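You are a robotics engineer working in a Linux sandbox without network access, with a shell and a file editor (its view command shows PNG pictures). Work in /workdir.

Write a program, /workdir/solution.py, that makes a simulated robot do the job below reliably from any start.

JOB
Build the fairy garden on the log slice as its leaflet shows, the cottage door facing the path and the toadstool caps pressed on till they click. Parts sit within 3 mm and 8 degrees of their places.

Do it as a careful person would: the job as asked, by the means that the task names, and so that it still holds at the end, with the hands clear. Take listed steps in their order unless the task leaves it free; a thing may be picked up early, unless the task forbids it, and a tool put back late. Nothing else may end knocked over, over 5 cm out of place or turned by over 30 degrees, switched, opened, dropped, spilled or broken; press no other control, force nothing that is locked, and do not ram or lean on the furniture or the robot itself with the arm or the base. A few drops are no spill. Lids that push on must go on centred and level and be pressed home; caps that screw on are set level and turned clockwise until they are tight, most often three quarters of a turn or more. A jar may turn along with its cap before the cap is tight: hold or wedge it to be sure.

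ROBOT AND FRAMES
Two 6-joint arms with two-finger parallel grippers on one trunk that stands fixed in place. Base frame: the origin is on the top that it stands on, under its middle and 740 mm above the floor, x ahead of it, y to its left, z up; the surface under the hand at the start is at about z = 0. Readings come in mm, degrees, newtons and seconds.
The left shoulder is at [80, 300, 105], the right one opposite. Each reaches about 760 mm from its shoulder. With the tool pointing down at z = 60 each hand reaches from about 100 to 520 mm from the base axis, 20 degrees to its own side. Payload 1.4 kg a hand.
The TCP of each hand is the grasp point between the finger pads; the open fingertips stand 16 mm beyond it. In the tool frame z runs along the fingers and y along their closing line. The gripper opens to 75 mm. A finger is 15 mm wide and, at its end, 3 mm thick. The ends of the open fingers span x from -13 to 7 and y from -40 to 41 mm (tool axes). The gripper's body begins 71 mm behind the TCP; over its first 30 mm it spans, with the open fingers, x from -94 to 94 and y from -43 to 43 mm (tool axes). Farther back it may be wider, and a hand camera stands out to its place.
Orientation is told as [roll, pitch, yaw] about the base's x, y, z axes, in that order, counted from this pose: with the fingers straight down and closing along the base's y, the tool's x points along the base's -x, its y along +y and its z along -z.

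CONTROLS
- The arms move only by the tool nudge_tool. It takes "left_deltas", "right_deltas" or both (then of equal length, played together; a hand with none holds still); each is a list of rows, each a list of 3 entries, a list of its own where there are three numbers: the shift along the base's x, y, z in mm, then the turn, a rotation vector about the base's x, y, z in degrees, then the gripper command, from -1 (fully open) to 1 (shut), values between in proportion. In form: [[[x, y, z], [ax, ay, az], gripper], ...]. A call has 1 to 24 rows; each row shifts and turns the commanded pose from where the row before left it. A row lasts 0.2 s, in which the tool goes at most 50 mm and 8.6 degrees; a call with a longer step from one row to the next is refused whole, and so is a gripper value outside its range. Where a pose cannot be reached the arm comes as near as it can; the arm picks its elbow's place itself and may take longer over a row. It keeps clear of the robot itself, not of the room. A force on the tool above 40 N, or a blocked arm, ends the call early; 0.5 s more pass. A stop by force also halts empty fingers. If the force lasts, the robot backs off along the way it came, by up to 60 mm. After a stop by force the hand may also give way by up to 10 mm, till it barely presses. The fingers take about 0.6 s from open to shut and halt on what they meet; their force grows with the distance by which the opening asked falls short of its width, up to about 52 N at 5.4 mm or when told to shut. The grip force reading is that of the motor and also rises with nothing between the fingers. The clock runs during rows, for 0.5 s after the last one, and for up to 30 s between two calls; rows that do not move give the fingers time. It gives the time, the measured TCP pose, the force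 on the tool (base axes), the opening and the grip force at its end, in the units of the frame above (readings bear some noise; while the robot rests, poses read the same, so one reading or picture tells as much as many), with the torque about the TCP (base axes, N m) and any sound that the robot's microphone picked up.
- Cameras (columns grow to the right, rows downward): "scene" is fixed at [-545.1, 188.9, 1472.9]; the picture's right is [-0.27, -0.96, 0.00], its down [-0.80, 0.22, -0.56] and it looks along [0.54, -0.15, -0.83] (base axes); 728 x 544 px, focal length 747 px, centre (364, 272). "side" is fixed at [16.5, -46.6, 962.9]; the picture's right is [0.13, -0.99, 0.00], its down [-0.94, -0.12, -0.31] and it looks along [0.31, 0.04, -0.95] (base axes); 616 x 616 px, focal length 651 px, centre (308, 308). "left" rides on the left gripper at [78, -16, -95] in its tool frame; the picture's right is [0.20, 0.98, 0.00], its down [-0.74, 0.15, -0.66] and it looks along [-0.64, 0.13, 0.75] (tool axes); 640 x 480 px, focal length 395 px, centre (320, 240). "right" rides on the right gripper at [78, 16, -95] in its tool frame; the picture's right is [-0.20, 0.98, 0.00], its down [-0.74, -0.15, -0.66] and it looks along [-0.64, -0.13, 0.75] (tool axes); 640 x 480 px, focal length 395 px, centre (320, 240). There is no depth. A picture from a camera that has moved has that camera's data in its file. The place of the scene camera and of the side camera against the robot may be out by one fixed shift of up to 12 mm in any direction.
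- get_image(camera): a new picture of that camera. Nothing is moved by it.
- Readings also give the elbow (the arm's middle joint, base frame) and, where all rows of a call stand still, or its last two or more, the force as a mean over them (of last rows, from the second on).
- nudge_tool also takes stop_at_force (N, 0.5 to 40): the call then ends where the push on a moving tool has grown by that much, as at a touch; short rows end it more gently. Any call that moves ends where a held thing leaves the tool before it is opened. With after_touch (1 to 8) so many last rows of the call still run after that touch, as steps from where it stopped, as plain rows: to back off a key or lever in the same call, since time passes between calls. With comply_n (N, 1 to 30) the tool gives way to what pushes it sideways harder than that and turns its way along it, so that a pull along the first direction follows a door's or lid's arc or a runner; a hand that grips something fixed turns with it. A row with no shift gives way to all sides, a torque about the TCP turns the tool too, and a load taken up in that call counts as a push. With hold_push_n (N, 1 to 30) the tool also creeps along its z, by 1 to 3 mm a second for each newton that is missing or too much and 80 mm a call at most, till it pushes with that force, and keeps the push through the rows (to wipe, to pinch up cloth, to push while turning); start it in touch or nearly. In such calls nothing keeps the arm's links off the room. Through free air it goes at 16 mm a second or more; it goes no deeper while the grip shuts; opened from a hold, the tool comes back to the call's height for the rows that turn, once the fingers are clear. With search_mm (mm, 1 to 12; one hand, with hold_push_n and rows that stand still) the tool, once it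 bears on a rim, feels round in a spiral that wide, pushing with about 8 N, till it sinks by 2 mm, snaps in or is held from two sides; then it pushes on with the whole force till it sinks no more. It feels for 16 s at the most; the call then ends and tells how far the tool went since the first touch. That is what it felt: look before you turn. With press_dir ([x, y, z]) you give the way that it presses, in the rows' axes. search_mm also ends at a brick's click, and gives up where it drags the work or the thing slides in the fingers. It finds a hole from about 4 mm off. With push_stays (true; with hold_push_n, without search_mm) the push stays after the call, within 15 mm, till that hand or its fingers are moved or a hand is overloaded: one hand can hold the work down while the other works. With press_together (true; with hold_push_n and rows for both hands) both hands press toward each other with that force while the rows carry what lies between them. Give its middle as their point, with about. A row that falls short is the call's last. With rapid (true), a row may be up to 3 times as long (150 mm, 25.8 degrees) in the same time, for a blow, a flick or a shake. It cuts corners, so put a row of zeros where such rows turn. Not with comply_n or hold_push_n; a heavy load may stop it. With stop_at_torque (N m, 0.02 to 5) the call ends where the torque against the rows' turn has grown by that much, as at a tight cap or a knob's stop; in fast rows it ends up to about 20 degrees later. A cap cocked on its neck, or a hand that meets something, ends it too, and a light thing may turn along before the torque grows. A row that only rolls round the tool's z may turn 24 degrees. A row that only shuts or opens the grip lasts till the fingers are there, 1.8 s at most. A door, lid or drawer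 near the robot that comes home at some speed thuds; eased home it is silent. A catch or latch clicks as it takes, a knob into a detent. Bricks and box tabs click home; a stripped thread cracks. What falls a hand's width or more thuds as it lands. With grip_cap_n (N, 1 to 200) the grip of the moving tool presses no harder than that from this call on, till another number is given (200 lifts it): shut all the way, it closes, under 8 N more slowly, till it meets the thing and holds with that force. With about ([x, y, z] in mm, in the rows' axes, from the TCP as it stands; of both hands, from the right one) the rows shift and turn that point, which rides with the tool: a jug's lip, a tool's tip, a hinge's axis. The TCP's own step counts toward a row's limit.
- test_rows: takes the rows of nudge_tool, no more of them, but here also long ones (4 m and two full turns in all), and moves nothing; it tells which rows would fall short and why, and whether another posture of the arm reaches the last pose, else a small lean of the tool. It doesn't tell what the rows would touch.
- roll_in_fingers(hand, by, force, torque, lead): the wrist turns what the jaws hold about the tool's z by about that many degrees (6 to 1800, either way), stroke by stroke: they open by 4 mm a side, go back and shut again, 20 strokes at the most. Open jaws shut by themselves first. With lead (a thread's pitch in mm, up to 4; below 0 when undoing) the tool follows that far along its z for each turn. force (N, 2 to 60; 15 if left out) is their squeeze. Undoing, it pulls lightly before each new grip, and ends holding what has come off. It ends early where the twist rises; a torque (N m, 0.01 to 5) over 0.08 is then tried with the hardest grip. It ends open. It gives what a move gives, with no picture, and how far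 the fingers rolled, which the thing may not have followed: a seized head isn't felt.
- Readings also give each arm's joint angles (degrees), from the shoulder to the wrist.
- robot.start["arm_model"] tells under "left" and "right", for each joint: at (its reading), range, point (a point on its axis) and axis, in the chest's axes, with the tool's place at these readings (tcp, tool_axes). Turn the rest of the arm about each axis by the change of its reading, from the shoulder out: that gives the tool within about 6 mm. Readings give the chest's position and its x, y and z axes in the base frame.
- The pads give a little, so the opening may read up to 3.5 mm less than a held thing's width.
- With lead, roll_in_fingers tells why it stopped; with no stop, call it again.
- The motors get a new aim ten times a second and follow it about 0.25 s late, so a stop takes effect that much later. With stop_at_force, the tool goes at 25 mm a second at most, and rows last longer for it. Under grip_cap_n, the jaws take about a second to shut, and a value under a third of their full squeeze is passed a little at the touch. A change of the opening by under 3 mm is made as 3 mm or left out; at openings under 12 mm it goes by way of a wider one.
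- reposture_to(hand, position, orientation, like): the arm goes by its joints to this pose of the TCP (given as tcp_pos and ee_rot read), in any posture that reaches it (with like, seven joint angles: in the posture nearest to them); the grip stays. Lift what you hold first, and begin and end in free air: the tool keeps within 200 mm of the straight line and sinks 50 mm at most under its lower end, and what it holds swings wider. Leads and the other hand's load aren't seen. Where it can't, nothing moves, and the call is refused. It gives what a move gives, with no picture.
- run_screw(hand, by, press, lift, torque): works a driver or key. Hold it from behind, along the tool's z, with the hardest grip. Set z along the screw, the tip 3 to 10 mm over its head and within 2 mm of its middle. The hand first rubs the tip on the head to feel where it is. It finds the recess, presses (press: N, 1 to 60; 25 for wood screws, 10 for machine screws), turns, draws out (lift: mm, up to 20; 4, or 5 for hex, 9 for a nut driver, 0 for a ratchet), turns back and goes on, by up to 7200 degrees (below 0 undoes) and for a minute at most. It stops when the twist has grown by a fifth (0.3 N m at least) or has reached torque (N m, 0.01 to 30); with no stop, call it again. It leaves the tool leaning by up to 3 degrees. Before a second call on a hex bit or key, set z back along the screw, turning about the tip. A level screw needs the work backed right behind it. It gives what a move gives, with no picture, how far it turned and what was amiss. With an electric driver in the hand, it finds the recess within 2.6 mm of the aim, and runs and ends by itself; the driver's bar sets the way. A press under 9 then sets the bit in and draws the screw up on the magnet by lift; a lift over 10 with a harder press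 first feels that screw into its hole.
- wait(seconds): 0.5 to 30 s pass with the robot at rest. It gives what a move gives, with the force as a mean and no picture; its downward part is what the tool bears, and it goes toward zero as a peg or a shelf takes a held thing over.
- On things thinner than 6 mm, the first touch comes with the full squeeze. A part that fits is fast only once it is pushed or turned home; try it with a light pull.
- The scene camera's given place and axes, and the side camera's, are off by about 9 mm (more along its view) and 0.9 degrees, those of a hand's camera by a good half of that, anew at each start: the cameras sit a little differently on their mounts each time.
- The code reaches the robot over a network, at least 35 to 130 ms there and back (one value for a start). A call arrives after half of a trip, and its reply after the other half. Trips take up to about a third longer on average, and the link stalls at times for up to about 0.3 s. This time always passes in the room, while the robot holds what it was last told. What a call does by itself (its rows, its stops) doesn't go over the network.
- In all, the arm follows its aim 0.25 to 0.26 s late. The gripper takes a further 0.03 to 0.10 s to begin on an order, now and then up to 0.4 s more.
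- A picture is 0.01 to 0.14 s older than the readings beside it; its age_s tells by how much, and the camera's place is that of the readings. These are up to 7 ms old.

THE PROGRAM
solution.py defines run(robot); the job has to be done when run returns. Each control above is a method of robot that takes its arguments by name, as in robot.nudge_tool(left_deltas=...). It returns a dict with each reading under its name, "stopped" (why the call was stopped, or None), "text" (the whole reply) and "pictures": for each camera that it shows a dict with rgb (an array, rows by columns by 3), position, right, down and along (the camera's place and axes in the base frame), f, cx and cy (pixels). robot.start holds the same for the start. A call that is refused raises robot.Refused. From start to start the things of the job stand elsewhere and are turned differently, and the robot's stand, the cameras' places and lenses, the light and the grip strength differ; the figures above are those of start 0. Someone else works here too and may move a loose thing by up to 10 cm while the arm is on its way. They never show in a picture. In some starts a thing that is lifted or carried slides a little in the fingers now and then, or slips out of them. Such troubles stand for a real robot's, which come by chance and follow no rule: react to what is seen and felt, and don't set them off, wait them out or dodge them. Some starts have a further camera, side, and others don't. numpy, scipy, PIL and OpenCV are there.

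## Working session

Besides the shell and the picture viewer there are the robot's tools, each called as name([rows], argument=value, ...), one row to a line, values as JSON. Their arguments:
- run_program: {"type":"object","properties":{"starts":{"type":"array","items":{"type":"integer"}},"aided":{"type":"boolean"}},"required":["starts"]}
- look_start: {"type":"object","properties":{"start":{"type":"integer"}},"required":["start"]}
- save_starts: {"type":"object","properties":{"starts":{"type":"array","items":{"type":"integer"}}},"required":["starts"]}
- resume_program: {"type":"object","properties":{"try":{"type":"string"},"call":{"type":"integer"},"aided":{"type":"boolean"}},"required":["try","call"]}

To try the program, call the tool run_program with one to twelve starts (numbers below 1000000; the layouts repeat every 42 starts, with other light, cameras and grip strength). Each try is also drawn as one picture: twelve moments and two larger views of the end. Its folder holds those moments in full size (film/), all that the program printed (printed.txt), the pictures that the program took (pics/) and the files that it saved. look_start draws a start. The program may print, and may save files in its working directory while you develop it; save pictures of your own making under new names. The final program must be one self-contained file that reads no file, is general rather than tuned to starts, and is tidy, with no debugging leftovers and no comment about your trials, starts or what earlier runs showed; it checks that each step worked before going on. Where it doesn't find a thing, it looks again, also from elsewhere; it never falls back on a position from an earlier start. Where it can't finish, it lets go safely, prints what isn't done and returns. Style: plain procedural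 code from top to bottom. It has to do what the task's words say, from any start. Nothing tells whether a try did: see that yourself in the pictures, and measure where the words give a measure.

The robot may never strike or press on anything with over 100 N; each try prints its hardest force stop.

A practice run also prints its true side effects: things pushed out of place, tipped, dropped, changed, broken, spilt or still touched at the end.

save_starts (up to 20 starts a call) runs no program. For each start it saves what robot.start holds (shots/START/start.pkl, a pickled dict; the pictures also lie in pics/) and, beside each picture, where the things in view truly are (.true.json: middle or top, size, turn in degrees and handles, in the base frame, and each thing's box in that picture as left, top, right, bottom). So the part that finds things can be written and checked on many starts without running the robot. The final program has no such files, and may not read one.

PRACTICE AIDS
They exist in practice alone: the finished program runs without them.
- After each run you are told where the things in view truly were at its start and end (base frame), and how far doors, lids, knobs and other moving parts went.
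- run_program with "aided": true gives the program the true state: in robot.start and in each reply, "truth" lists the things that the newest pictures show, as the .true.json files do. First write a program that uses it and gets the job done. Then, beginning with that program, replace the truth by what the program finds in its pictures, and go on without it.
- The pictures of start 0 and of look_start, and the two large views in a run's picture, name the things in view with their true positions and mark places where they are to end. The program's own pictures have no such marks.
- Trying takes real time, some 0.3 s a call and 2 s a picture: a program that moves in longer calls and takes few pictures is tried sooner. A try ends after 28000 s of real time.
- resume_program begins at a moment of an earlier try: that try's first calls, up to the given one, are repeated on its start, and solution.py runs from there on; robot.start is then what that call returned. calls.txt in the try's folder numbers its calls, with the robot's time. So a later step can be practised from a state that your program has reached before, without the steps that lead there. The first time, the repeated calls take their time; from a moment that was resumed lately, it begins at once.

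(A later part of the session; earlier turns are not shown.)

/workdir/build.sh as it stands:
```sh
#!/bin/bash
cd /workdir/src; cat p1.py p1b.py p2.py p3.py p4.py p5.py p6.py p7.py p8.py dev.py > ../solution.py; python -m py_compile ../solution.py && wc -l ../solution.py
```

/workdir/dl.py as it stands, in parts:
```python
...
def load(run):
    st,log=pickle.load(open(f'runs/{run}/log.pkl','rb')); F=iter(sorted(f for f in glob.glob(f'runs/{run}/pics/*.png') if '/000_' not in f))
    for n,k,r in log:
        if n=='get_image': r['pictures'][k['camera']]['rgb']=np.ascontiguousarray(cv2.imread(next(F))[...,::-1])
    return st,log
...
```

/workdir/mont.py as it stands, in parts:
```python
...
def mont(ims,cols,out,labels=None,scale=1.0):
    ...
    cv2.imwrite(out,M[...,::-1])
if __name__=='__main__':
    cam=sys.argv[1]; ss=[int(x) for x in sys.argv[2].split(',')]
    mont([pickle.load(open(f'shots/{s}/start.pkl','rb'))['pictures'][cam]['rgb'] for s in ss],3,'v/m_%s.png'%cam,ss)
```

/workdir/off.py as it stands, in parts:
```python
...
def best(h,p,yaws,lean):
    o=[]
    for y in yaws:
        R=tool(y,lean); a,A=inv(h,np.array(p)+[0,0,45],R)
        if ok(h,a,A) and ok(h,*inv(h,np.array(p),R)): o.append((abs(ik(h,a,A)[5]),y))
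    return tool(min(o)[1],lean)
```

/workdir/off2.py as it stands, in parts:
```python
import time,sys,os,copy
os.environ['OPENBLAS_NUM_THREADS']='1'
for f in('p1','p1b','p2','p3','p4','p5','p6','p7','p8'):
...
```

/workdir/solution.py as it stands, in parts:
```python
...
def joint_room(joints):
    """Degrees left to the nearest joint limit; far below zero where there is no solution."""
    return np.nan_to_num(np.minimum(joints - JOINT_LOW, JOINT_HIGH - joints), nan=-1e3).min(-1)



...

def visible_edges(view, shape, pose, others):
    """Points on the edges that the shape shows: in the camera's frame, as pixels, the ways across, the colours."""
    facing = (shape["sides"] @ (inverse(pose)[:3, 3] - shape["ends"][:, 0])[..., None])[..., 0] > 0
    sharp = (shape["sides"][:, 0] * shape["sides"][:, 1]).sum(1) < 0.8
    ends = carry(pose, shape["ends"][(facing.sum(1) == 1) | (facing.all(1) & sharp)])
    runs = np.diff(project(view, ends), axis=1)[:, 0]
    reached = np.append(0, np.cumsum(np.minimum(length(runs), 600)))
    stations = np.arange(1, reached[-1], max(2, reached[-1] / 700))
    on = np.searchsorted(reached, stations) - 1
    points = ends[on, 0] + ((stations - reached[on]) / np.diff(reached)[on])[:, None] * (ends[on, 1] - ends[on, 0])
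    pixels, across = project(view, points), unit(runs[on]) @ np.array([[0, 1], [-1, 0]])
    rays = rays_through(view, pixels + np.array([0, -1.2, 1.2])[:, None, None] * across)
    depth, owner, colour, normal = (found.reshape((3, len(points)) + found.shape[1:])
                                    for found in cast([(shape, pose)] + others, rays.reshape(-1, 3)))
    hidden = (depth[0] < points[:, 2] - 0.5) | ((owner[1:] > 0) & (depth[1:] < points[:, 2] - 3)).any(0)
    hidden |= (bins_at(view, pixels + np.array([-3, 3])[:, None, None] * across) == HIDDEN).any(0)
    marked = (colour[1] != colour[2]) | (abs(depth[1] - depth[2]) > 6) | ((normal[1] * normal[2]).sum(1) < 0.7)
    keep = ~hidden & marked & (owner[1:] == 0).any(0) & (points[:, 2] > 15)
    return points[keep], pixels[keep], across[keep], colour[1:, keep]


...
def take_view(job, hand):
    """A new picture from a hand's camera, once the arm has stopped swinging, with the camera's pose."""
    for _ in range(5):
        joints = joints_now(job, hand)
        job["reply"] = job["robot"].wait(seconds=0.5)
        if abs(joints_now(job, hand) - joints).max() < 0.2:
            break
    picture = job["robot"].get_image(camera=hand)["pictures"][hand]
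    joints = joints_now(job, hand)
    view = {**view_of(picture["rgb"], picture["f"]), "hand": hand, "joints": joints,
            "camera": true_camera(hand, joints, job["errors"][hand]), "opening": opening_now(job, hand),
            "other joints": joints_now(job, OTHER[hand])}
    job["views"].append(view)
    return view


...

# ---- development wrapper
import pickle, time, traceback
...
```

```bash
cd /workdir; grep -v "confirm\|choose" runs/014_start5/say.txt | cut -c1-210 | sed -n 1,125p
```

```text
4 10s ====== cottage (0, 52, 28, 0)
5 10s travel left [[-10.0, -40.0, 90.0, 85.0, 75.0, 80.0]]
41 59s travel left [[-20.0, -35.0, 95.0, 80.0, 90.0, 0.0]]
43 64s travel right [[-10.0, -40.0, 90.0, 85.0, 75.0, 80.0]]
77 112s mount left [0.31, -0.17, -0.06, -3.28, 2.19, -0.78] 0.54 410
77 112s mount right [-0.06, 0.07, -0.03, 1.27, -4.54, 1.31] 0.57 376
77 112s slice []
77 112s slice [(0.77, 306.0, 10.0), (0.19, 645.0, -683.0), (0.19, 446.0, 713.0), (0.01, 160.0, -822.0)]
77 112s fence holder []
77 112s fence holder [(0.6, 350.0, -185.0), (0.48, 682.0, -665.0), (0.45, 250.0, 239.0), (0.38, 390.0, -913.0), (0.32, 554.0, -36.0), (0.22, 369.0, 664.0)]
77 112s peg holder []
77 112s peg holder [(0.88, 235.0, 287.0), (0.48, 699.0, -665.0), (0.46, 687.0, -827.0), (0.39, 379.0, 684.0), (0.31, 419.0, -808.0), (0.27, 558.0, -23.0)]
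77 112s cottage [(-0.05, 338.0, 24.0)]
77 112s cottage [(0.76, 448.0, -335.0), (0.5, -87.0, -425.0), (0.43, -96.0, 546.0), (0.43, -74.0, 172.0), (0.37, 531.0, 218.0), (0.37, 235.0, -621.0)]
77 112s roof [(0.05, 328.0, 30.0)]
77 112s roof [(0.88, 213.0, -319.0), (0.45, 349.0, 712.0), (0.43, 499.0, -55.0), (0.37, 543.0, 101.0), (0.14, 293.0, 275.0)]
77 112s stem [(0.04, 347.0, 99.0), (0.0, 329.0, -46.0), (0.0, 294.0, 116.0)]
77 112s stem [(0.67, 382.0, 194.0), (0.67, 36.0, -12.0), (0.65, 165.0, 203.0), (0.63, 389.0, 278.0), (0.48, 299.0, -193.0), (0.46, 307.0, -157.0), (0.45, 342.0, -203.0), (0.41, 346.0, -181.0)]
77 112s cap [(0.04, 351.0, 101.0), (0.02, 328.0, -45.0), (-0.01, 293.0, 116.0)]
77 112s cap [(0.7, 244.0, 512.0), (0.62, 126.0, 440.0), (0.57, 470.0, 378.0), (0.47, 390.0, 744.0), (0.3, 347.0, -198.0), (0.21, 543.0, 220.0), (0.16, -88.0, 408.0), (0.15, -94.0, 542.0)]
77 112s arch [(0.59, 394.0, -196.0), (0.06, 350.0, -186.0), (0.01, 303.0, -176.0), (-0.01, 195.0, 38.0)]
77 112s fence [(0.77, 305.0, -178.0), (0.67, 349.0, -186.0), (0.03, 228.0, 102.0), (0.01, 389.0, -196.0), (-0.0, 219.0, -29.0)]
77 112s lantern [(0.81, 234.0, 373.0), (0.06, 230.0, 206.0), (0.04, 233.0, 332.0), (0.04, 273.0, -23.0), (0.03, 230.0, 290.0), (0.02, 231.0, 248.0)]
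77 112s pot [(0.2, 234.0, 373.0), (0.11, 228.0, 204.0), (0.06, 332.0, 35.0), (0.04, 234.0, 332.0), (0.04, 228.0, 245.0), (0.0, 233.0, 290.0)]
77 112s pot [(0.67, 294.0, 271.0), (0.5, 365.0, 739.0), (0.5, 361.0, 735.0), (0.41, 373.0, 699.0), (0.12, 525.0, -14.0), (0.05, 505.0, -815.0)]
77 112s found [('slice', [282.0, 33.0, 26.0]), ('fence holder', [346.0, -186.0, 10.0]), ('peg holder', [233.0, 290.0, 10.0]), ('cottage', [451.0, -335.0, 30.0]), ('roof', [212.0, -319.0, 19.0]), ('stem', [382.0
77 112s ====== cottage (0, 52, 28, 0)
77 112s door [0.2, -10.34, 1.84, 0.0]
77 112s plan [451.2, -335.75, 30.05] right 1.05 50 21.0 True
79 136s travel right [[-8.0, 23.0, 83.0, 63.0, 72.0, -62.0]]
83 142s observe cottage 0.61 0.66 0.93 482 [0.17, -0.31, -0.12, -0.5, 3.64, 1.96]
86 145s observe cottage 0.51 0.59 0.96 491 [0.47, -0.93, -0.7, 1.0, 2.46, 0.32]
88 148s gripped cottage 50 49.1 [0.3, -0.2, 0.0, 0.05, -1.04, -0.52]
92 152s load cottage 0.5 0.62 1.0 484 [0.69, -0.37, 0.76, 0.48, -0.49, -1.29] 49.1
111 152s travel right [[6.0, -6.0, 82.0, 66.0, 80.0, -55.0], [52.0, 30.0, 66.0, 69.0, 107.0, 53.0]]
115 161s wide [0.47, 0.12, 0.16, 0.32, 0.47, 0.34, 0.36, 0.18]
115 161s load cottage 0.47 0.62 1.0 480 [0.2, -0.12, 0.08, -0.24, -0.09, 0.29] 49.1
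115 161s observe slice 0.52 0.99 0.03 22 [-0.03, -0.07, 0.08, -0.76, 0.09, 0.72]
115 161s line up [0.5, -0.12, 30.15] 9.18
118 165s wide [0.45, 0.12, 0.13, 0.28, 0.45, 0.34, 0.18, 0.2]
118 165s load cottage 0.45 0.61 1.0 481 [-0.18, 0.24, -0.24, 0.15, 0.13, -0.1] 49.1
118 165s observe slice 0.0 0.63 0.0 49 [0.02, -0.06, -0.01, 0.19, -0.38, 1.18]
118 165s line up [-0.87, 0.45, -0.79] 1.12
121 167s wide [0.44, 0.12, 0.12, 0.29, 0.44, 0.3, 0.18, 0.15]
121 167s load cottage 0.44 0.62 1.0 481 [-0.0, -0.11, 0.01, -0.02, -0.02, -0.01] 49.1
121 167s observe slice 0.04 0.55 0.0 49 [0.05, -0.15, -0.06, 0.52, -0.33, 1.14]
121 167s line up [-0.75, -0.3, -1.88] 1.05
124 169s wide [0.43, 0.14, 0.12, 0.29, 0.43, 0.37, 0.18, 0.19]
124 169s load cottage 0.43 0.61 1.0 482 [-0.01, 0.07, -0.01, 0.02, 0.01, 0.01] 49.1
124 169s observe slice 0.0 0.57 0.0 47 [-0.02, 0.12, -0.13, 0.86, -0.56, 1.16]
124 169s line up [-0.23, -0.28, -0.81] 0.52
125 171s lowered [2.3, -0.79, 4.34] [0.4, 1.1, 0.2]
126 172s press 6.0 [0.8, -0.4, 6.0] [-0.25, 0.52, -0.23] [-0.89, 0.07, -4.54] [0.01, 0.49, 0.2, -0.1, -0.2, 0.3] [0.0, 1.99, 1.29, 1.28, -0.76, -0.04]
127 173s pressed [1.43, -0.6, 1.46] [-1.8, -2.6, -1.4]
129 174s wide [0.36, 0.12, 0.18, 0.22, 0.35, 0.3, 0.13, 0.13]
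129 174s load cottage 0.36 0.6 1.0 484 [-0.92, 2.77, -0.33, 0.43, 0.26, 0.57] 49.1
129 174s observe slice 0.0 0.59 0.0 43 [-0.1, -0.18, 0.04, -0.92, 0.7, 0.79]
129 174s seated cottage [-0.74, 0.85, 0.64] -0.9 1.7 False
133 179s observe cottage 0.44 0.64 0.87 439 [-0.1, -0.1, 1.06, 0.62, 0.14, 0.48]
133 179s ====== roof (0, 52, 80, 0)
133 179s plan [211.71, -318.61, 19.2] right 2.03 54.6 18.0 True
135 181s travel right [[-3.0, -23.0, 134.0, 74.0, 108.0, 112.0]]
139 189s observe roof 0.52 0.58 1.0 380 [0.13, 0.35, -0.33, -3.28, -3.41, 0.32]
142 192s observe roof 0.74 0.76 0.94 362 [0.0, 0.11, -0.15, -0.78, -0.56, 2.41]
144 194s gripped roof 54.6 53.3 [-0.21, 0.31, 0.28, -0.7, 0.77, -0.59]
147 197s load roof 0.84 0.88 0.99 364 [-0.24, 0.37, -0.1, 0.2, -0.02, -1.15] 53.3
148 197s travel right [[49.0, 32.0, 57.0, 74.0, 80.0, -35.0]]
152 208s load roof 0.82 0.86 0.99 363 [-0.09, -0.11, -0.08, 0.06, 0.03, -0.08] 53.3
152 208s observe cottage 0.7 0.83 0.54 229 [0.21, -0.06, -0.07, -1.45, 1.5, -0.52]
152 208s line up [2.56, -3.63, 31.74] 10.54
155 211s load roof 0.75 0.78 0.99 371 [-1.46, 0.23, -1.53, 0.97, 0.63, -0.79] 53.3
155 211s observe cottage 0.7 0.92 0.41 114 [-0.0, 0.14, 0.06, -0.74, 0.7, 0.52]
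155 211s line up [0.45, 0.5, -2.71] 1.72
158 214s load roof 0.53 0.57 0.99 368 [-1.59, 0.3, -1.6, 1.08, 0.82, -0.93] 53.3
158 214s observe cottage 0.52 0.68 0.4 147 [-0.01, -0.41, -0.76, 0.19, 1.1, -0.47]
158 214s line up [-3.54, -1.4, 0.57] 5.09
161 216s load roof 0.52 0.57 0.99 369 [-0.31, 0.18, -0.31, 0.35, 0.12, -0.31] 53.3
161 216s observe cottage 0.52 0.7 0.43 157 [-0.21, 0.36, 0.74, -0.58, -0.4, 0.65]
161 216s line up [-0.5, -0.64, -0.32] 1.2
164 218s load roof 0.76 0.79 0.98 368 [2.38, -0.54, 2.62, -2.07, -1.33, 1.79] 53.3
164 218s observe cottage 0.58 0.76 0.46 202 [-0.29, 0.15, 0.18, 0.23, -0.21, 0.17]
164 218s line up [1.96, 2.12, 0.81] 4.21
167 220s load roof 0.81 0.85 0.99 365 [0.61, -0.11, 0.5, 0.0, -0.22, -0.02] 53.3
167 220s observe cottage 0.57 0.78 0.42 221 [-0.44, -0.89, -0.85, 1.75, -0.7, -0.66]
167 220s line up [-1.09, 2.38, 2.36] 2.78
169 223s lowered [-0.49, 0.4, 2.21] [0.6, 0.8, 2.2]
170 224s press 6.0 [-0.9, -1.1, 6.2] [-0.06, 0.48, -0.15] [-0.7, -0.51, -1.45] [-0.1, 0.14, 0.08, 0.11, -0.3, 0.14] [0.0, 2.0, 1.29, 1.27, -0.05, 0.09]
171 225s pressed [-0.25, -0.54, 2.41] [-0.2, 0.2, 1.6]
173 226s load roof 0.81 0.87 0.99 363 [0.36, 0.02, 0.32, -0.19, -0.14, 0.14] 53.3
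173 226s observe cottage 0.58 0.86 0.41 122 [0.13, -0.19, -1.07, 0.53, -0.1, 0.22]
173 226s seated roof [0.87, -0.7, 1.37] -0.42 1.77 False
177 231s observe roof 0.73 0.76 0.97 381 [0.01, -0.03, -0.97, 0.68, -0.3, 0.74]
177 231s ====== pot (0, 52, 108, 0)
177 231s plan [293.88, 272.49, 17.05] left 0.93 16.5 21.0 True
179 233s travel right [[-20.0, -35.0, 95.0, 80.0, 90.0, 0.0]]
182 240s travel left [[10.0, -14.0, 128.0, 48.0, 103.0, 38.0]]
186 245s observe pot 0.89 0.97 1.0 195 [-0.02, -0.11, 0.98, -0.37, -1.02, 3.3]
189 248s observe pot 0.79 0.88 1.0 202 [-0.16, 0.04, -1.11, 0.08, 0.07, 2.11]
191 250s gripped pot 16.5 15.5 [-0.06, 0.11, 0.09, -0.36, 0.33, -0.42]
194 254s load pot 0.82 0.91 0.97 173 [-1.48, 0.2, 0.61, -0.77, -0.29, -0.27] 15.5
195 254s travel left [[44.0, 16.0, 72.0, 67.0, 92.0, 10.0]]
198 258s load pot 0.73 0.85 0.97 175 [-0.18, -0.23, 0.13, 0.04, -0.03, -0.05] 15.5
198 258s observe roof 0.6 0.67 0.68 343 [-0.43, 1.07, -0.12, -2.92, -0.0, 6.21]
198 258s SETBACK the roof isn't where it was
199 258s travel left [[26.0, -6.0, 79.0, 82.0, 67.0, 93.0]]
203 265s travel left [[-20.0, -35.0, 95.0, 80.0, 90.0, 0.0]]
205 269s travel right [[29.0, 8.0, 85.0, 69.0, 63.0, 101.0]]
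209 275s travel right [[70.0, 11.0, 74.0, 77.0, 117.0, -88.0]]
214 288s stock slice 0.59 [(0.63, 0.8), (0.64, 0.66), (0.63, 0.65)]
214 288s stock fence holder 0.52 [(0.7, 0.45)]
214 288s stock peg holder 0.57 [(0.71, 0.56), (0.58, 0.52)]
214 288s stock stem 0.53 [(0.63, 1.0), (0.51, 1.0)]
214 288s stock stem 0.52 [(0.52, 1.0), (0.6, 1.0)]
214 288s stock stem 0.55 [(0.62, 1.0), (0.56, 0.71)]
214 288s stock cap 0.54 [(0.62, 1.0)]
214 288s stock fence 0.4 [(0.52, 0.5)]
214 288s stock fence 0.45 [(0.56, 0.64)]
214 288s stock roof 0.57 [(0.54, 1.0), (0.61, 1.0), (0.65, 0.93)]
214 288s ====== pot (0, 52, 108, 0)
215 288s travel right [[-20.0, -35.0, 95.0, 80.0, 90.0, 0.0]]
218 298s travel left [[42.0, 20.0, 67.0, 74.0, 76.0, -35.0]]
222 305s load pot 0.73 0.88 0.97 171 [0.12, 0.14, -0.03, 0.05, -0.03, -0.08] 15.5
222 305s observe roof 0.68 0.72 0.75 333 [-0.8, -0.14, 0.26, -0.63, -1.8, 2.23]
222 305s line up [1.09, 4.35, 26.32] 9.09
225 308s load pot 0.7 0.88 0.97 175 [0.08, 0.3, -0.02, 0.11, 0.02, -0.04] 15.5
```

View /workdir/runs/014_start5/film.png

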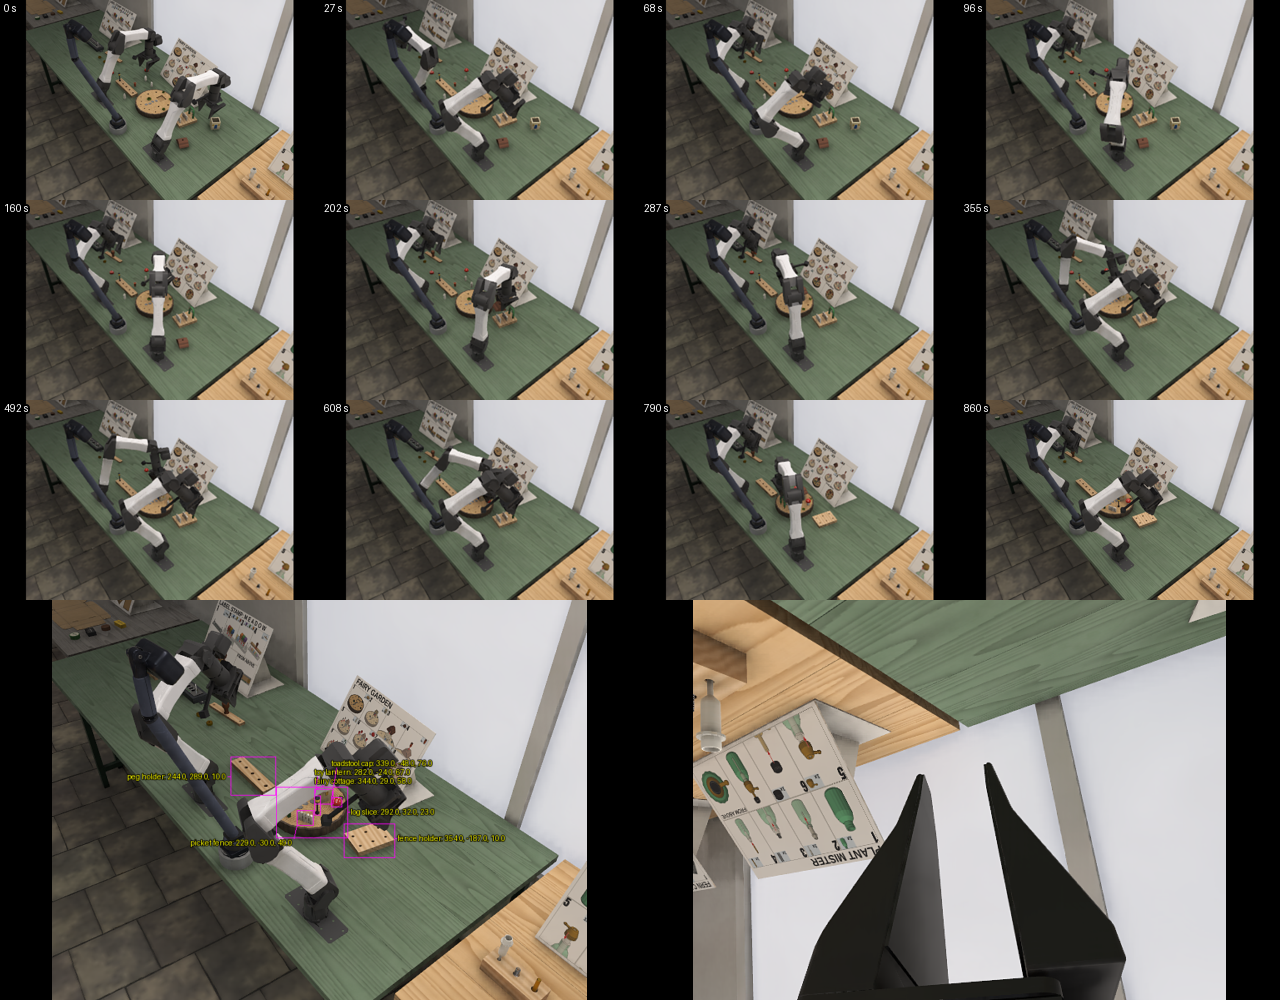

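```bash
cd /workdir; sed -n '126,$p' runs/014_start5/say.txt | grep "=====\|seated\|press \|heard\|SETB\|cpu\|lowered\|plan" | cut -c1-200 | sed -n 4,75p; echo; grep -B12 -A3 -m1 SETB runs/014_start6/say.txt | cut -c1-200
```

```text
236 317s press 6.0 [0.2, 0.4, 6.4] [0.43, 0.38, -0.12] [-0.33, 1.34, -2.77] [-0.09, 0.26, 0.2, 0.16, 0.0, -0.23] [0.0, 1.86, 1.35, 1.75, 0.71, -0.0]
239 319s seated pot [-0.64, 1.68, 0.12] -1.79 0.16 False
243 324s ====== stem (-70, 60, 27, 0)
243 324s plan [390.89, 280.85, 23.5] left 1.48 16 30.0 True
278 360s lowered [0.22, 0.73, 3.0] [-1.6, -0.6, 1.2]
279 361s press 6.0 [0.6, -0.7, 6.9] [0.46, 0.45, 0.07] [-1.29, -0.21, -4.0] [0.25, 0.45, 0.28, -0.26, 0.28, 0.29] [0.0, 1.67, 1.35, 1.88, 1.88, 0.1]
282 363s seated stem [-0.16, -0.5, -0.31] 0.49 -0.27 False
287 370s ====== stem (-84, 6, 27, 0)
287 370s plan [381.66, 197.7, 23.5] left 0.91 16 3.0 True
312 402s lowered [-0.12, -0.9, 0.89] [2.1, -0.3, 1.0]
313 403s press 6.0 [0.7, -0.3, 7.3] [0.19, 0.11, 0.11] [-0.13, 1.58, -1.14] [-0.19, 0.02, 0.23, -0.06, 0.1, -0.08] [0.0, 1.42, 1.17, 0.51, 1.38, -0.09]
316 405s seated stem [0.12, -0.62, 0.4] -0.53 0.43 False
320 410s ====== stem (76, 52, 27, 0)
320 410s plan [164.42, 203.13, 23.5] right 1.22 16 27.0 True
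371 455s lowered [-0.24, 0.1, 2.19] [0.8, 0.4, 0.4]
372 456s press 6.0 [0.9, 0.5, 6.3] [-0.29, 0.11, -0.15] [0.51, -1.87, -3.27] [-0.21, 0.23, 0.41, -0.33, 0.13, -0.12] [0.0, 1.71, 1.37, 2.05, 1.11, 0.04]
375 458s seated stem [-0.11, 0.32, -0.5] 0.29 -0.45 False
379 463s ====== cap (-70, 60, 66, 0)
379 463s plan [246.07, 514.29, 9.5] left 1.17 32 18.0 True
409 503s lowered [1.89, -0.16, 6.67] [0.2, -0.3, 2.9]
410 504s press 6.0 [0.7, 0.9, 7.3] [0.9, 0.84, 0.03] [-2.67, 0.91, -7.06] [0.27, 0.65, 0.7, -0.22, 0.35, 0.25] [0.0, 1.7, 1.31, 1.41, 0.59, 0.1]
412 506s press 6.0 [0.7, -0.7, 6.8] [0.35, 0.53, -0.01] [-1.01, 0.91, -2.17] [-0.03, 0.35, 0.01, 0.29, -0.0, -0.05] [0.0, 1.69, 1.3, 1.31, 0.56, 0.09]
413 508s press 12.0 [0.5, -1.0, 11.6] [0.68, 0.78, 0.08] [-1.21, 1.43, -3.19] [-0.01, 0.62, -0.13, 0.52, 0.16, 0.03] [0.0, 3.39, 2.59, 2.62, 1.12, 0.18]
414 509s heard : snap
414 509s press 18.0 [0.3, -0.6, 17.5] [1.01, 1.12, 0.04] [-3.28, 1.67, -5.2] [0.19, 0.69, 0.2, 0.55, 0.28, 0.18] [0.0, 5.08, 3.89, 3.93, 1.67, 0.27]
417 512s seated cap [0.29, 0.78, 1.24] -0.74 1.63 True
421 517s ====== cap (-84, 6, 66, 0)
421 517s plan [124.68, 441.97, 9.5] left 1.08 32 15.0 True
453 554s lowered [1.34, 0.1, 2.92] [-0.6, -0.1, 0.0]
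454 556s press 6.0 [0.0, -0.6, 5.7] [0.21, 0.52, -0.13] [-1.56, -0.44, -3.41] [0.17, 0.39, 0.34, -0.19, -0.14, 0.06] [0.0, 1.43, 1.27, 1.11, 0.09, 0.06]
456 558s press 6.0 [-0.6, -0.7, 5.5] [-0.11, 0.57, 0.05] [-1.03, 0.98, -1.72] [-0.27, 0.11, 0.26, 0.04, -0.47, -0.14] [0.0, 1.43, 1.27, 1.07, 0.07, 0.06]
457 560s press 12.0 [0.4, -1.0, 11.1] [0.04, 0.88, 0.17] [-1.43, 1.08, -2.66] [-0.29, 0.36, 0.19, 0.18, -0.53, -0.02] [0.0, 2.87, 2.54, 2.14, 0.13, 0.11]
458 561s heard : snap
458 561s press 18.0 [-0.9, -0.5, 15.7] [0.14, 1.4, -0.05] [-2.63, 1.49, -4.26] [-0.34, 0.59, 0.29, 0.36, -0.81, -0.26] [0.0, 4.3, 3.8, 3.22, 0.2, 0.17]
461 564s seated cap [0.21, -1.23, -0.4] 1.22 -0.2 True
465 569s ====== cap (76, 52, 66, 0)
465 569s plan [469.74, 383.07, 9.5] left 1.54 32 15.0 True
511 603s lowered [0.74, -1.2, 0.39] [-0.6, -0.5, 2.4]
512 604s press 6.0 [0.0, -0.6, 7.6] [0.02, -0.1, -0.08] [-1.17, -0.05, -1.4] [0.16, -0.26, 0.74, -0.53, 0.11, 0.07] [0.0, 2.11, 1.28, 1.05, 0.04, 0.03]
514 607s press 6.0 [-1.0, 1.4, 5.9] [0.32, -0.04, -0.18] [-1.34, -0.85, -1.28] [0.3, 0.2, -0.05, 0.07, 0.25, 0.06] [0.0, 2.11, 1.28, 1.07, 0.03, 0.03]
515 608s press 12.0 [-1.1, 0.5, 11.9] [0.38, 0.16, -0.03] [-1.07, 0.27, -2.92] [0.13, 0.2, 0.33, -0.13, 0.12, 0.07] [0.0, 4.22, 2.56, 2.15, 0.07, 0.07]
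516 610s heard : snap
516 610s press 18.0 [0.0, -0.2, 18.8] [0.62, 0.51, -0.2] [-1.95, 0.01, -4.97] [0.2, 0.55, 0.19, 0.06, -0.02, -0.01] [0.0, 6.32, 3.84, 3.22, 0.1, 0.1]
519 613s seated cap [0.71, -1.17, -0.48] 1.35 -0.23 True
524 618s ====== lantern (56, -6, 27, 0)
524 618s plan [233.21, 374.44, 49.25] left 1.18 15.5 15.0 True
571 658s lowered [0.13, -0.24, 1.99] [0.0, -1.5, -0.6]
572 659s press 6.0 [-0.1, 0.9, 4.3] [0.42, 0.28, -0.59] [-1.36, 0.36, -2.6] [0.15, 0.28, 0.16, 0.13, -0.09, -0.45] [0.0, 1.86, 1.3, 1.19, 0.23, 0.04]
575 661s seated lantern [-0.47, 0.19, 1.33] -0.24 1.33 False
579 666s ====== fence (-66, -59, 27, -28)
579 666s plan [303.91, -174.92, 32.25] right 0.79 6.8 15.0 True
619 707s lowered [0.05, 0.37, 0.56] [0.2, 0.1, 0.3]
620 708s press 6.0 [-1.3, -3.6, 5.2] [-0.53, 0.1, 0.04] [-0.88, -0.33, -2.86] [0.13, 0.44, -0.09, 0.18, 0.13, 0.06] [0.0, 2.04, 1.26, 0.91, -0.06, 0.01]
623 710s seated fence [-1.35, -0.93, -0.33] -1.59 0.04 False
627 716s ====== fence (66, -59, 27, 28)
627 716s plan [346.37, -184.06, 32.25] right 0.77 52 15.0 True
663 750s lowered [0.07, 0.39, 1.99] [0.5, 0.4, 0.2]
664 752s press 6.0 [0.3, -0.2, 5.4] [-0.22, 0.02, -0.06] [-0.18, -0.99, -2.88] [-0.01, 0.11, 0.53, -0.45, 0.11, 0.03] [0.0, 1.45, 1.25, 0.93, -0.09, -0.03]
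667 754s seated fence [0.84, 0.53, -0.71] 0.95 -0.62 False
671 758s ====== arch (0, -88, 27, 0)
671 758s plan [389.87, -193.49, 49.5] right 1.05 10 18.0 True
726 794s lowered [0.05, 0.58, 0.64] [0.3, 0.1, 0.5]
727 795s press 6.0 [0.9, 0.3, 7.8] [0.01, 0.19, -0.24] [0.69, -0.78, -1.77] [-0.23, -0.04, 0.45, -0.36, -0.17, 0.06] [0.0, 1.69, 1.34, 1.41, 0.14, 0.02]
730 797s seated arch [-0.54, 0.43, 0.03] 0.31 0.05 False
762 860s cpu 68.14

295 364s load stem 0.27 0.57 0.96 157 [-0.04, 0.08, 0.01, 0.07, 0.0, -0.03] 14.5
295 364s observe slice 0.32 0.45 0.1 148 [0.14, 0.13, 0.14, 0.43, -0.14, 0.52]
295 364s seated stem [1.01, 0.17, -0.01] 1.03 0.01 False
299 369s observe stem 0.59 0.67 0.97 175 [0.17, -0.09, -0.2, 0.92, 0.75, 0.7]
299 369s ====== stem (76, 52, 27, 0)
299 369s plan [454.82, 221.46, 23.5] left 2.04 16 36.0 True
304 371s travel left [[17.0, 1.0, 94.0, 55.0, 90.0, 14.0], [13.0, 7.0, 113.0, 23.0, 95.0, 3.0]]
309 377s observe stem 0.38 0.65 1.0 210 [0.03, -0.13, 1.75, -1.06, 0.42, 1.26]
312 380s observe stem 0.31 0.64 1.0 221 [-0.09, 0.12, -0.42, 0.31, -0.62, 0.47]
314 383s gripped stem 16 14.8 [0.17, 0.22, -0.15, 0.25, -0.03, -0.35]
317 386s wide [0.14, 0.21, 0.21, 0.14, 0.14, 0.12, 0.13, 0.13]
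317 386s load stem 0.21 0.38 1.0 215 [-3.25, -36.38, 0.6, 14.81, -1.52, 1.85] 14.8
317 386s SETBACK the stem wasn't made out in the fingers
322 388s travel left [[5.0, 1.0, 99.0, 53.0, 97.0, 40.0], [-9.0, 22.0, 76.0, 79.0, 65.0, 78.0]]
331 396s travel left [[8.0, 7.0, 84.0, 74.0, 85.0, -72.0], [30.0, 19.0, 77.0, 79.0, 111.0, -111.0]]
337 409s travel left [[37.0, 5.0, 104.0, 57.0, 121.0, -103.0]]
```

```bash
cd /workdir; cat mont.py; cat > rp.py <<'E'
"""Replays a logged try with the present (or its own) code and keeps every fit for drawing: rp.py run [own]"""
import os,sys,pickle,glob,time
os.environ['OPENBLAS_NUM_THREADS']='1'
import numpy as np,cv2
from mont import mont
cv2.setNumThreads(1); np.set_printoptions(suppress=True,linewidth=200,precision=2)
class Done(BaseException): pass
class Replay:
    class Refused(Exception): pass
    def __init__(s,run,upto):
        s.start,s.log=pickle.load(open(f'runs/{run}/log.pkl','rb')); s.i=0; s.upto=min(upto,len(s.log))
        F=sorted((f for f in glob.glob(f'runs/{run}/pics/*.png') if '/000_' not in f),key=lambda f:int(os.path.basename(f).split('_')[0]))
        s.files=dict(zip([i for i,e in enumerate(s.log) if e[0]=='get_image'],F))
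    def __getattr__(s,name):
        def call(**k):
            if s.i>=s.upto: raise Done
            n,k0,r=s.log[s.i]
            if n!=name or set(k)!=set(k0): print('diverged at',s.i,n,name); raise Done
            if n=='get_image': r={**r,'pictures':{k['camera']:{**r['pictures'][k['camera']],'rgb':np.ascontiguousarray(cv2.imread(s.files[s.i])[...,::-1])}}}
            s.i+=1
            if isinstance(r,str): raise s.Refused(r)
            return r
        return call
def replay(run,upto=10**9,own=True,keep=lambda i:False,verbose=False,hook=None):
    src=open(f'runs/{run}/solution.py' if own else 'solution.py').read().split('# ---- development wrapper')[0]
    R=Replay(run,upto); G={'JOB':[]}
    G['say']=lambda *a: verbose and print(R.i,*[np.round(x,2).tolist() if isinstance(x,(np.ndarray,float,np.floating)) else x for x in a])
    exec(compile(src,'solution','exec'),G); fits=[]; m=G['measure']
    def measure(view,kind,pose,others,pivot,cov):
        f=m(view,kind,pose,others,pivot,cov)
        if keep(R.i): fits.append(dict(i=R.i,view={**view,'bins':view['bins'].copy()},kind=kind,pose=pose,others=others,pivot=pivot,cov=cov,fit=f,caller=sys._getframe(1).f_code.co_name))
        return f
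    G['measure']=measure
    if hook: hook(G,R)
    try: G['run'](R)
    except Done: pass
    G['measure']=m
    return G,R,fits
def overlay(G,fs,crop=None,zoom=1,dim=True):
    v=fs[0]['view']; im=v['smooth'].copy()
    if dim: im[fs[-1]['view']['bins']==G['HIDDEN']]=(im[fs[-1]['view']['bins']==G['HIDDEN']]*0.75)
    P=[G['visible_edges'](f['view'],G['SHAPES'][f['kind']],f['fit']['pose'],f['others'])[1] for f in fs]
    x0=y0=0
    if crop:
        c=G['project'](v,G['carry'](fs[0]['fit']['pose'],[G['SHAPES'][fs[0]['kind']]['middle']]))[0]
        x0,y0=int(np.clip(c[0]-crop/2,0,640-crop)),int(np.clip(c[1]-crop/2,0,480-crop)); im=im[y0:y0+crop,x0:x0+crop]
    im=cv2.resize(im,None,fx=zoom,fy=zoom,interpolation=cv2.INTER_CUBIC)
    for p,col in zip(P,[(0,255,255),(255,0,255),(255,255,0),(0,255,0)]*9):
        for u in ((p-(x0,y0)+.5)*zoom).astype(int):
            if 0<=u[0]<im.shape[1] and 0<=u[1]<im.shape[0]: im[u[1]:u[1]+1+(zoom>1),u[0]:u[0]+1+(zoom>1)]=col
    return im
def sheet(G,fits,idx,cols=3,**k):
    ims=[]
    for i in idx:
        fs=[f for f in fits if f['i']==i]; best={}
        for f in fs:
            key=(f['kind'],f['caller'][:4] if f['caller']!='<listcomp>' else 'look')
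            if key not in best or f['fit']['quality']>best[key]['fit']['quality']: best[key]=f
        ims.append(overlay(G,list(best.values()),**k))
    mont(ims,cols,'v/a.png',list(idx),1)
if __name__=='__main__':
    idx=[int(x) for x in sys.argv[2].split(',')]
    G,R,fits=replay(sys.argv[1],max(idx),keep=lambda i:i in idx)
    crop=int(sys.argv[3]) if len(sys.argv)>3 else None
    sheet(G,fits,idx,cols=min(len(idx),2 if len(idx)==4 else 3),crop=crop,zoom=max(1,520//crop) if crop else 1)
E
time python rp.py 014_start5 115,118,129,158,164,198
```

```text
import sys,pickle,numpy as np,cv2
def mont(ims,cols,out,labels=None,scale=1.0):
    h=max(i.shape[0] for i in ims);w=max(i.shape[1] for i in ims)
    rows=(len(ims)+cols-1)//cols
    M=np.zeros((rows*h,cols*w,3),np.uint8)
    for k,i in enumerate(ims):
        i=np.ascontiguousarray(i).copy()
        if i.ndim==2: i=np.dstack([i]*3)
        if labels: cv2.putText(i,str(labels[k]),(4,18),0,0.6,(255,0,255),2)
        M[k//cols*h:k//cols*h+i.shape[0],k%cols*w:k%cols*w+i.shape[1]]=i
    if scale!=1: M=cv2.resize(M,None,fx=scale,fy=scale,interpolation=cv2.INTER_AREA if scale<1 else cv2.INTER_CUBIC)
    cv2.imwrite(out,M[...,::-1])
if __name__=='__main__':
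    cam=sys.argv[1]; ss=[int(x) for x in sys.argv[2].split(',')]
    mont([pickle.load(open(f'shots/{s}/start.pkl','rb'))['pictures'][cam]['rgb'] for s in ss],3,'v/m_%s.png'%cam,ss)
Setback: the roof isn't where it was
real	0m31.998s
user	0m31.637s
sys	0m0.170s
```

View /workdir/v/a.png

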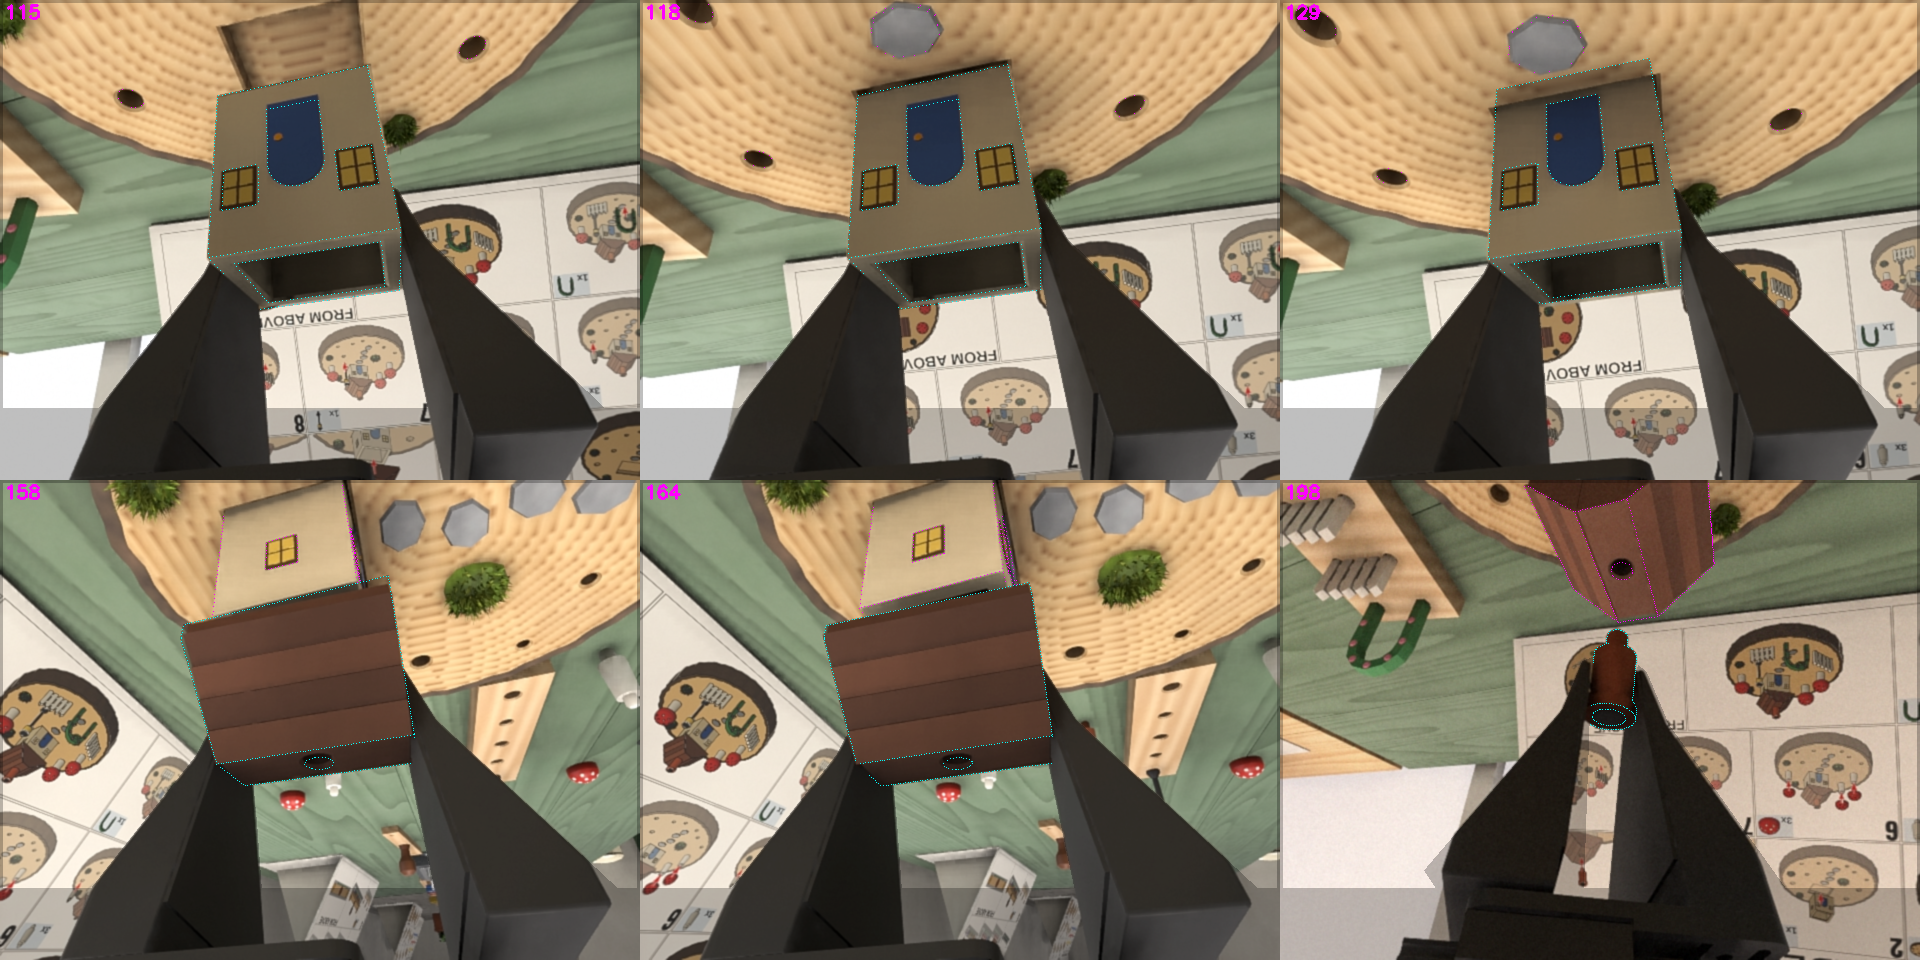

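```bash
cd /workdir; grep "load stem\|observe stem\|observe slice" runs/014_start6/say.txt | cut -c1-120 | sed -n '6,32p' | awk '{print $1,$3,$4,$5,$6,$7,$8}' | tr '\n' ';'; python rp.py 014_start6 256,295,299,309,312,317
```

```text
211 observe stem 0.68 0.76 1.0 197;214 observe stem 0.49 0.58 1.0 208;219 load stem 0.35 0.56 0.97 185;228 load stem 0.54 0.72 0.98 188;228 observe slice 0.56 0.7 0.38 417;231 load stem 0.5 0.69 0.98 186;231 observe slice 0.6 0.72 0.41 384;234 load stem 0.53 0.72 0.97 187;234 observe slice 0.59 0.72 0.4 383;237 load stem 0.52 0.72 0.97 188;237 observe slice 0.59 0.72 0.42 373;240 load stem 0.5 0.69 0.97 184;240 observe slice 0.59 0.73 0.43 375;243 load stem 0.5 0.7 0.97 187;243 observe slice 0.62 0.73 0.42 369;249 load stem 0.36 0.57 0.97 188;249 observe slice 0.61 0.73 0.44 324;253 observe stem 0.66 0.69 0.93 183;263 observe stem 0.72 0.87 1.0 189;267 observe stem 0.56 0.66 1.0 210;272 load stem 0.49 0.68 0.96 172;281 load stem 0.42 0.66 0.96 159;281 observe slice 0.44 0.57 0.13 114;284 load stem 0.39 0.68 0.96 166;284 observe slice 0.38 0.5 0.11 146;287 load stem 0.38 0.67 0.96 163;287 observe slice 0.37 0.48 0.12 153;Setback: the stem wasn't made out in the fingersTraceback (most recent call last):
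  File "/workdir/rp.py", line 65, in <module>
    sheet(G,fits,idx,cols=min(len(idx),2 if len(idx)==4 else 3),crop=crop,zoom=max(1,520//crop) if crop else 1)
    ~~~~~^^^^^^^^^^^^^^^^^^^^^^^^^^^^^^^^^^^^^^^^^^^^^^^^^^^^^^^^^^^^^^^^^^^^^^^^^^^^^^^^^^^^^^^^^^^^^^^^^^^^^^
  File "/workdir/rp.py", line 59, in sheet
    ims.append(overlay(G,list(best.values()),**k))
               ~~~~~~~^^^^^^^^^^^^^^^^^^^^^^^^^^^
  File "/workdir/rp.py", line 40, in overlay
    v=fs[0]['view']; im=v['smooth'].copy()
      ~~^^^
IndexError: list index out of range
```

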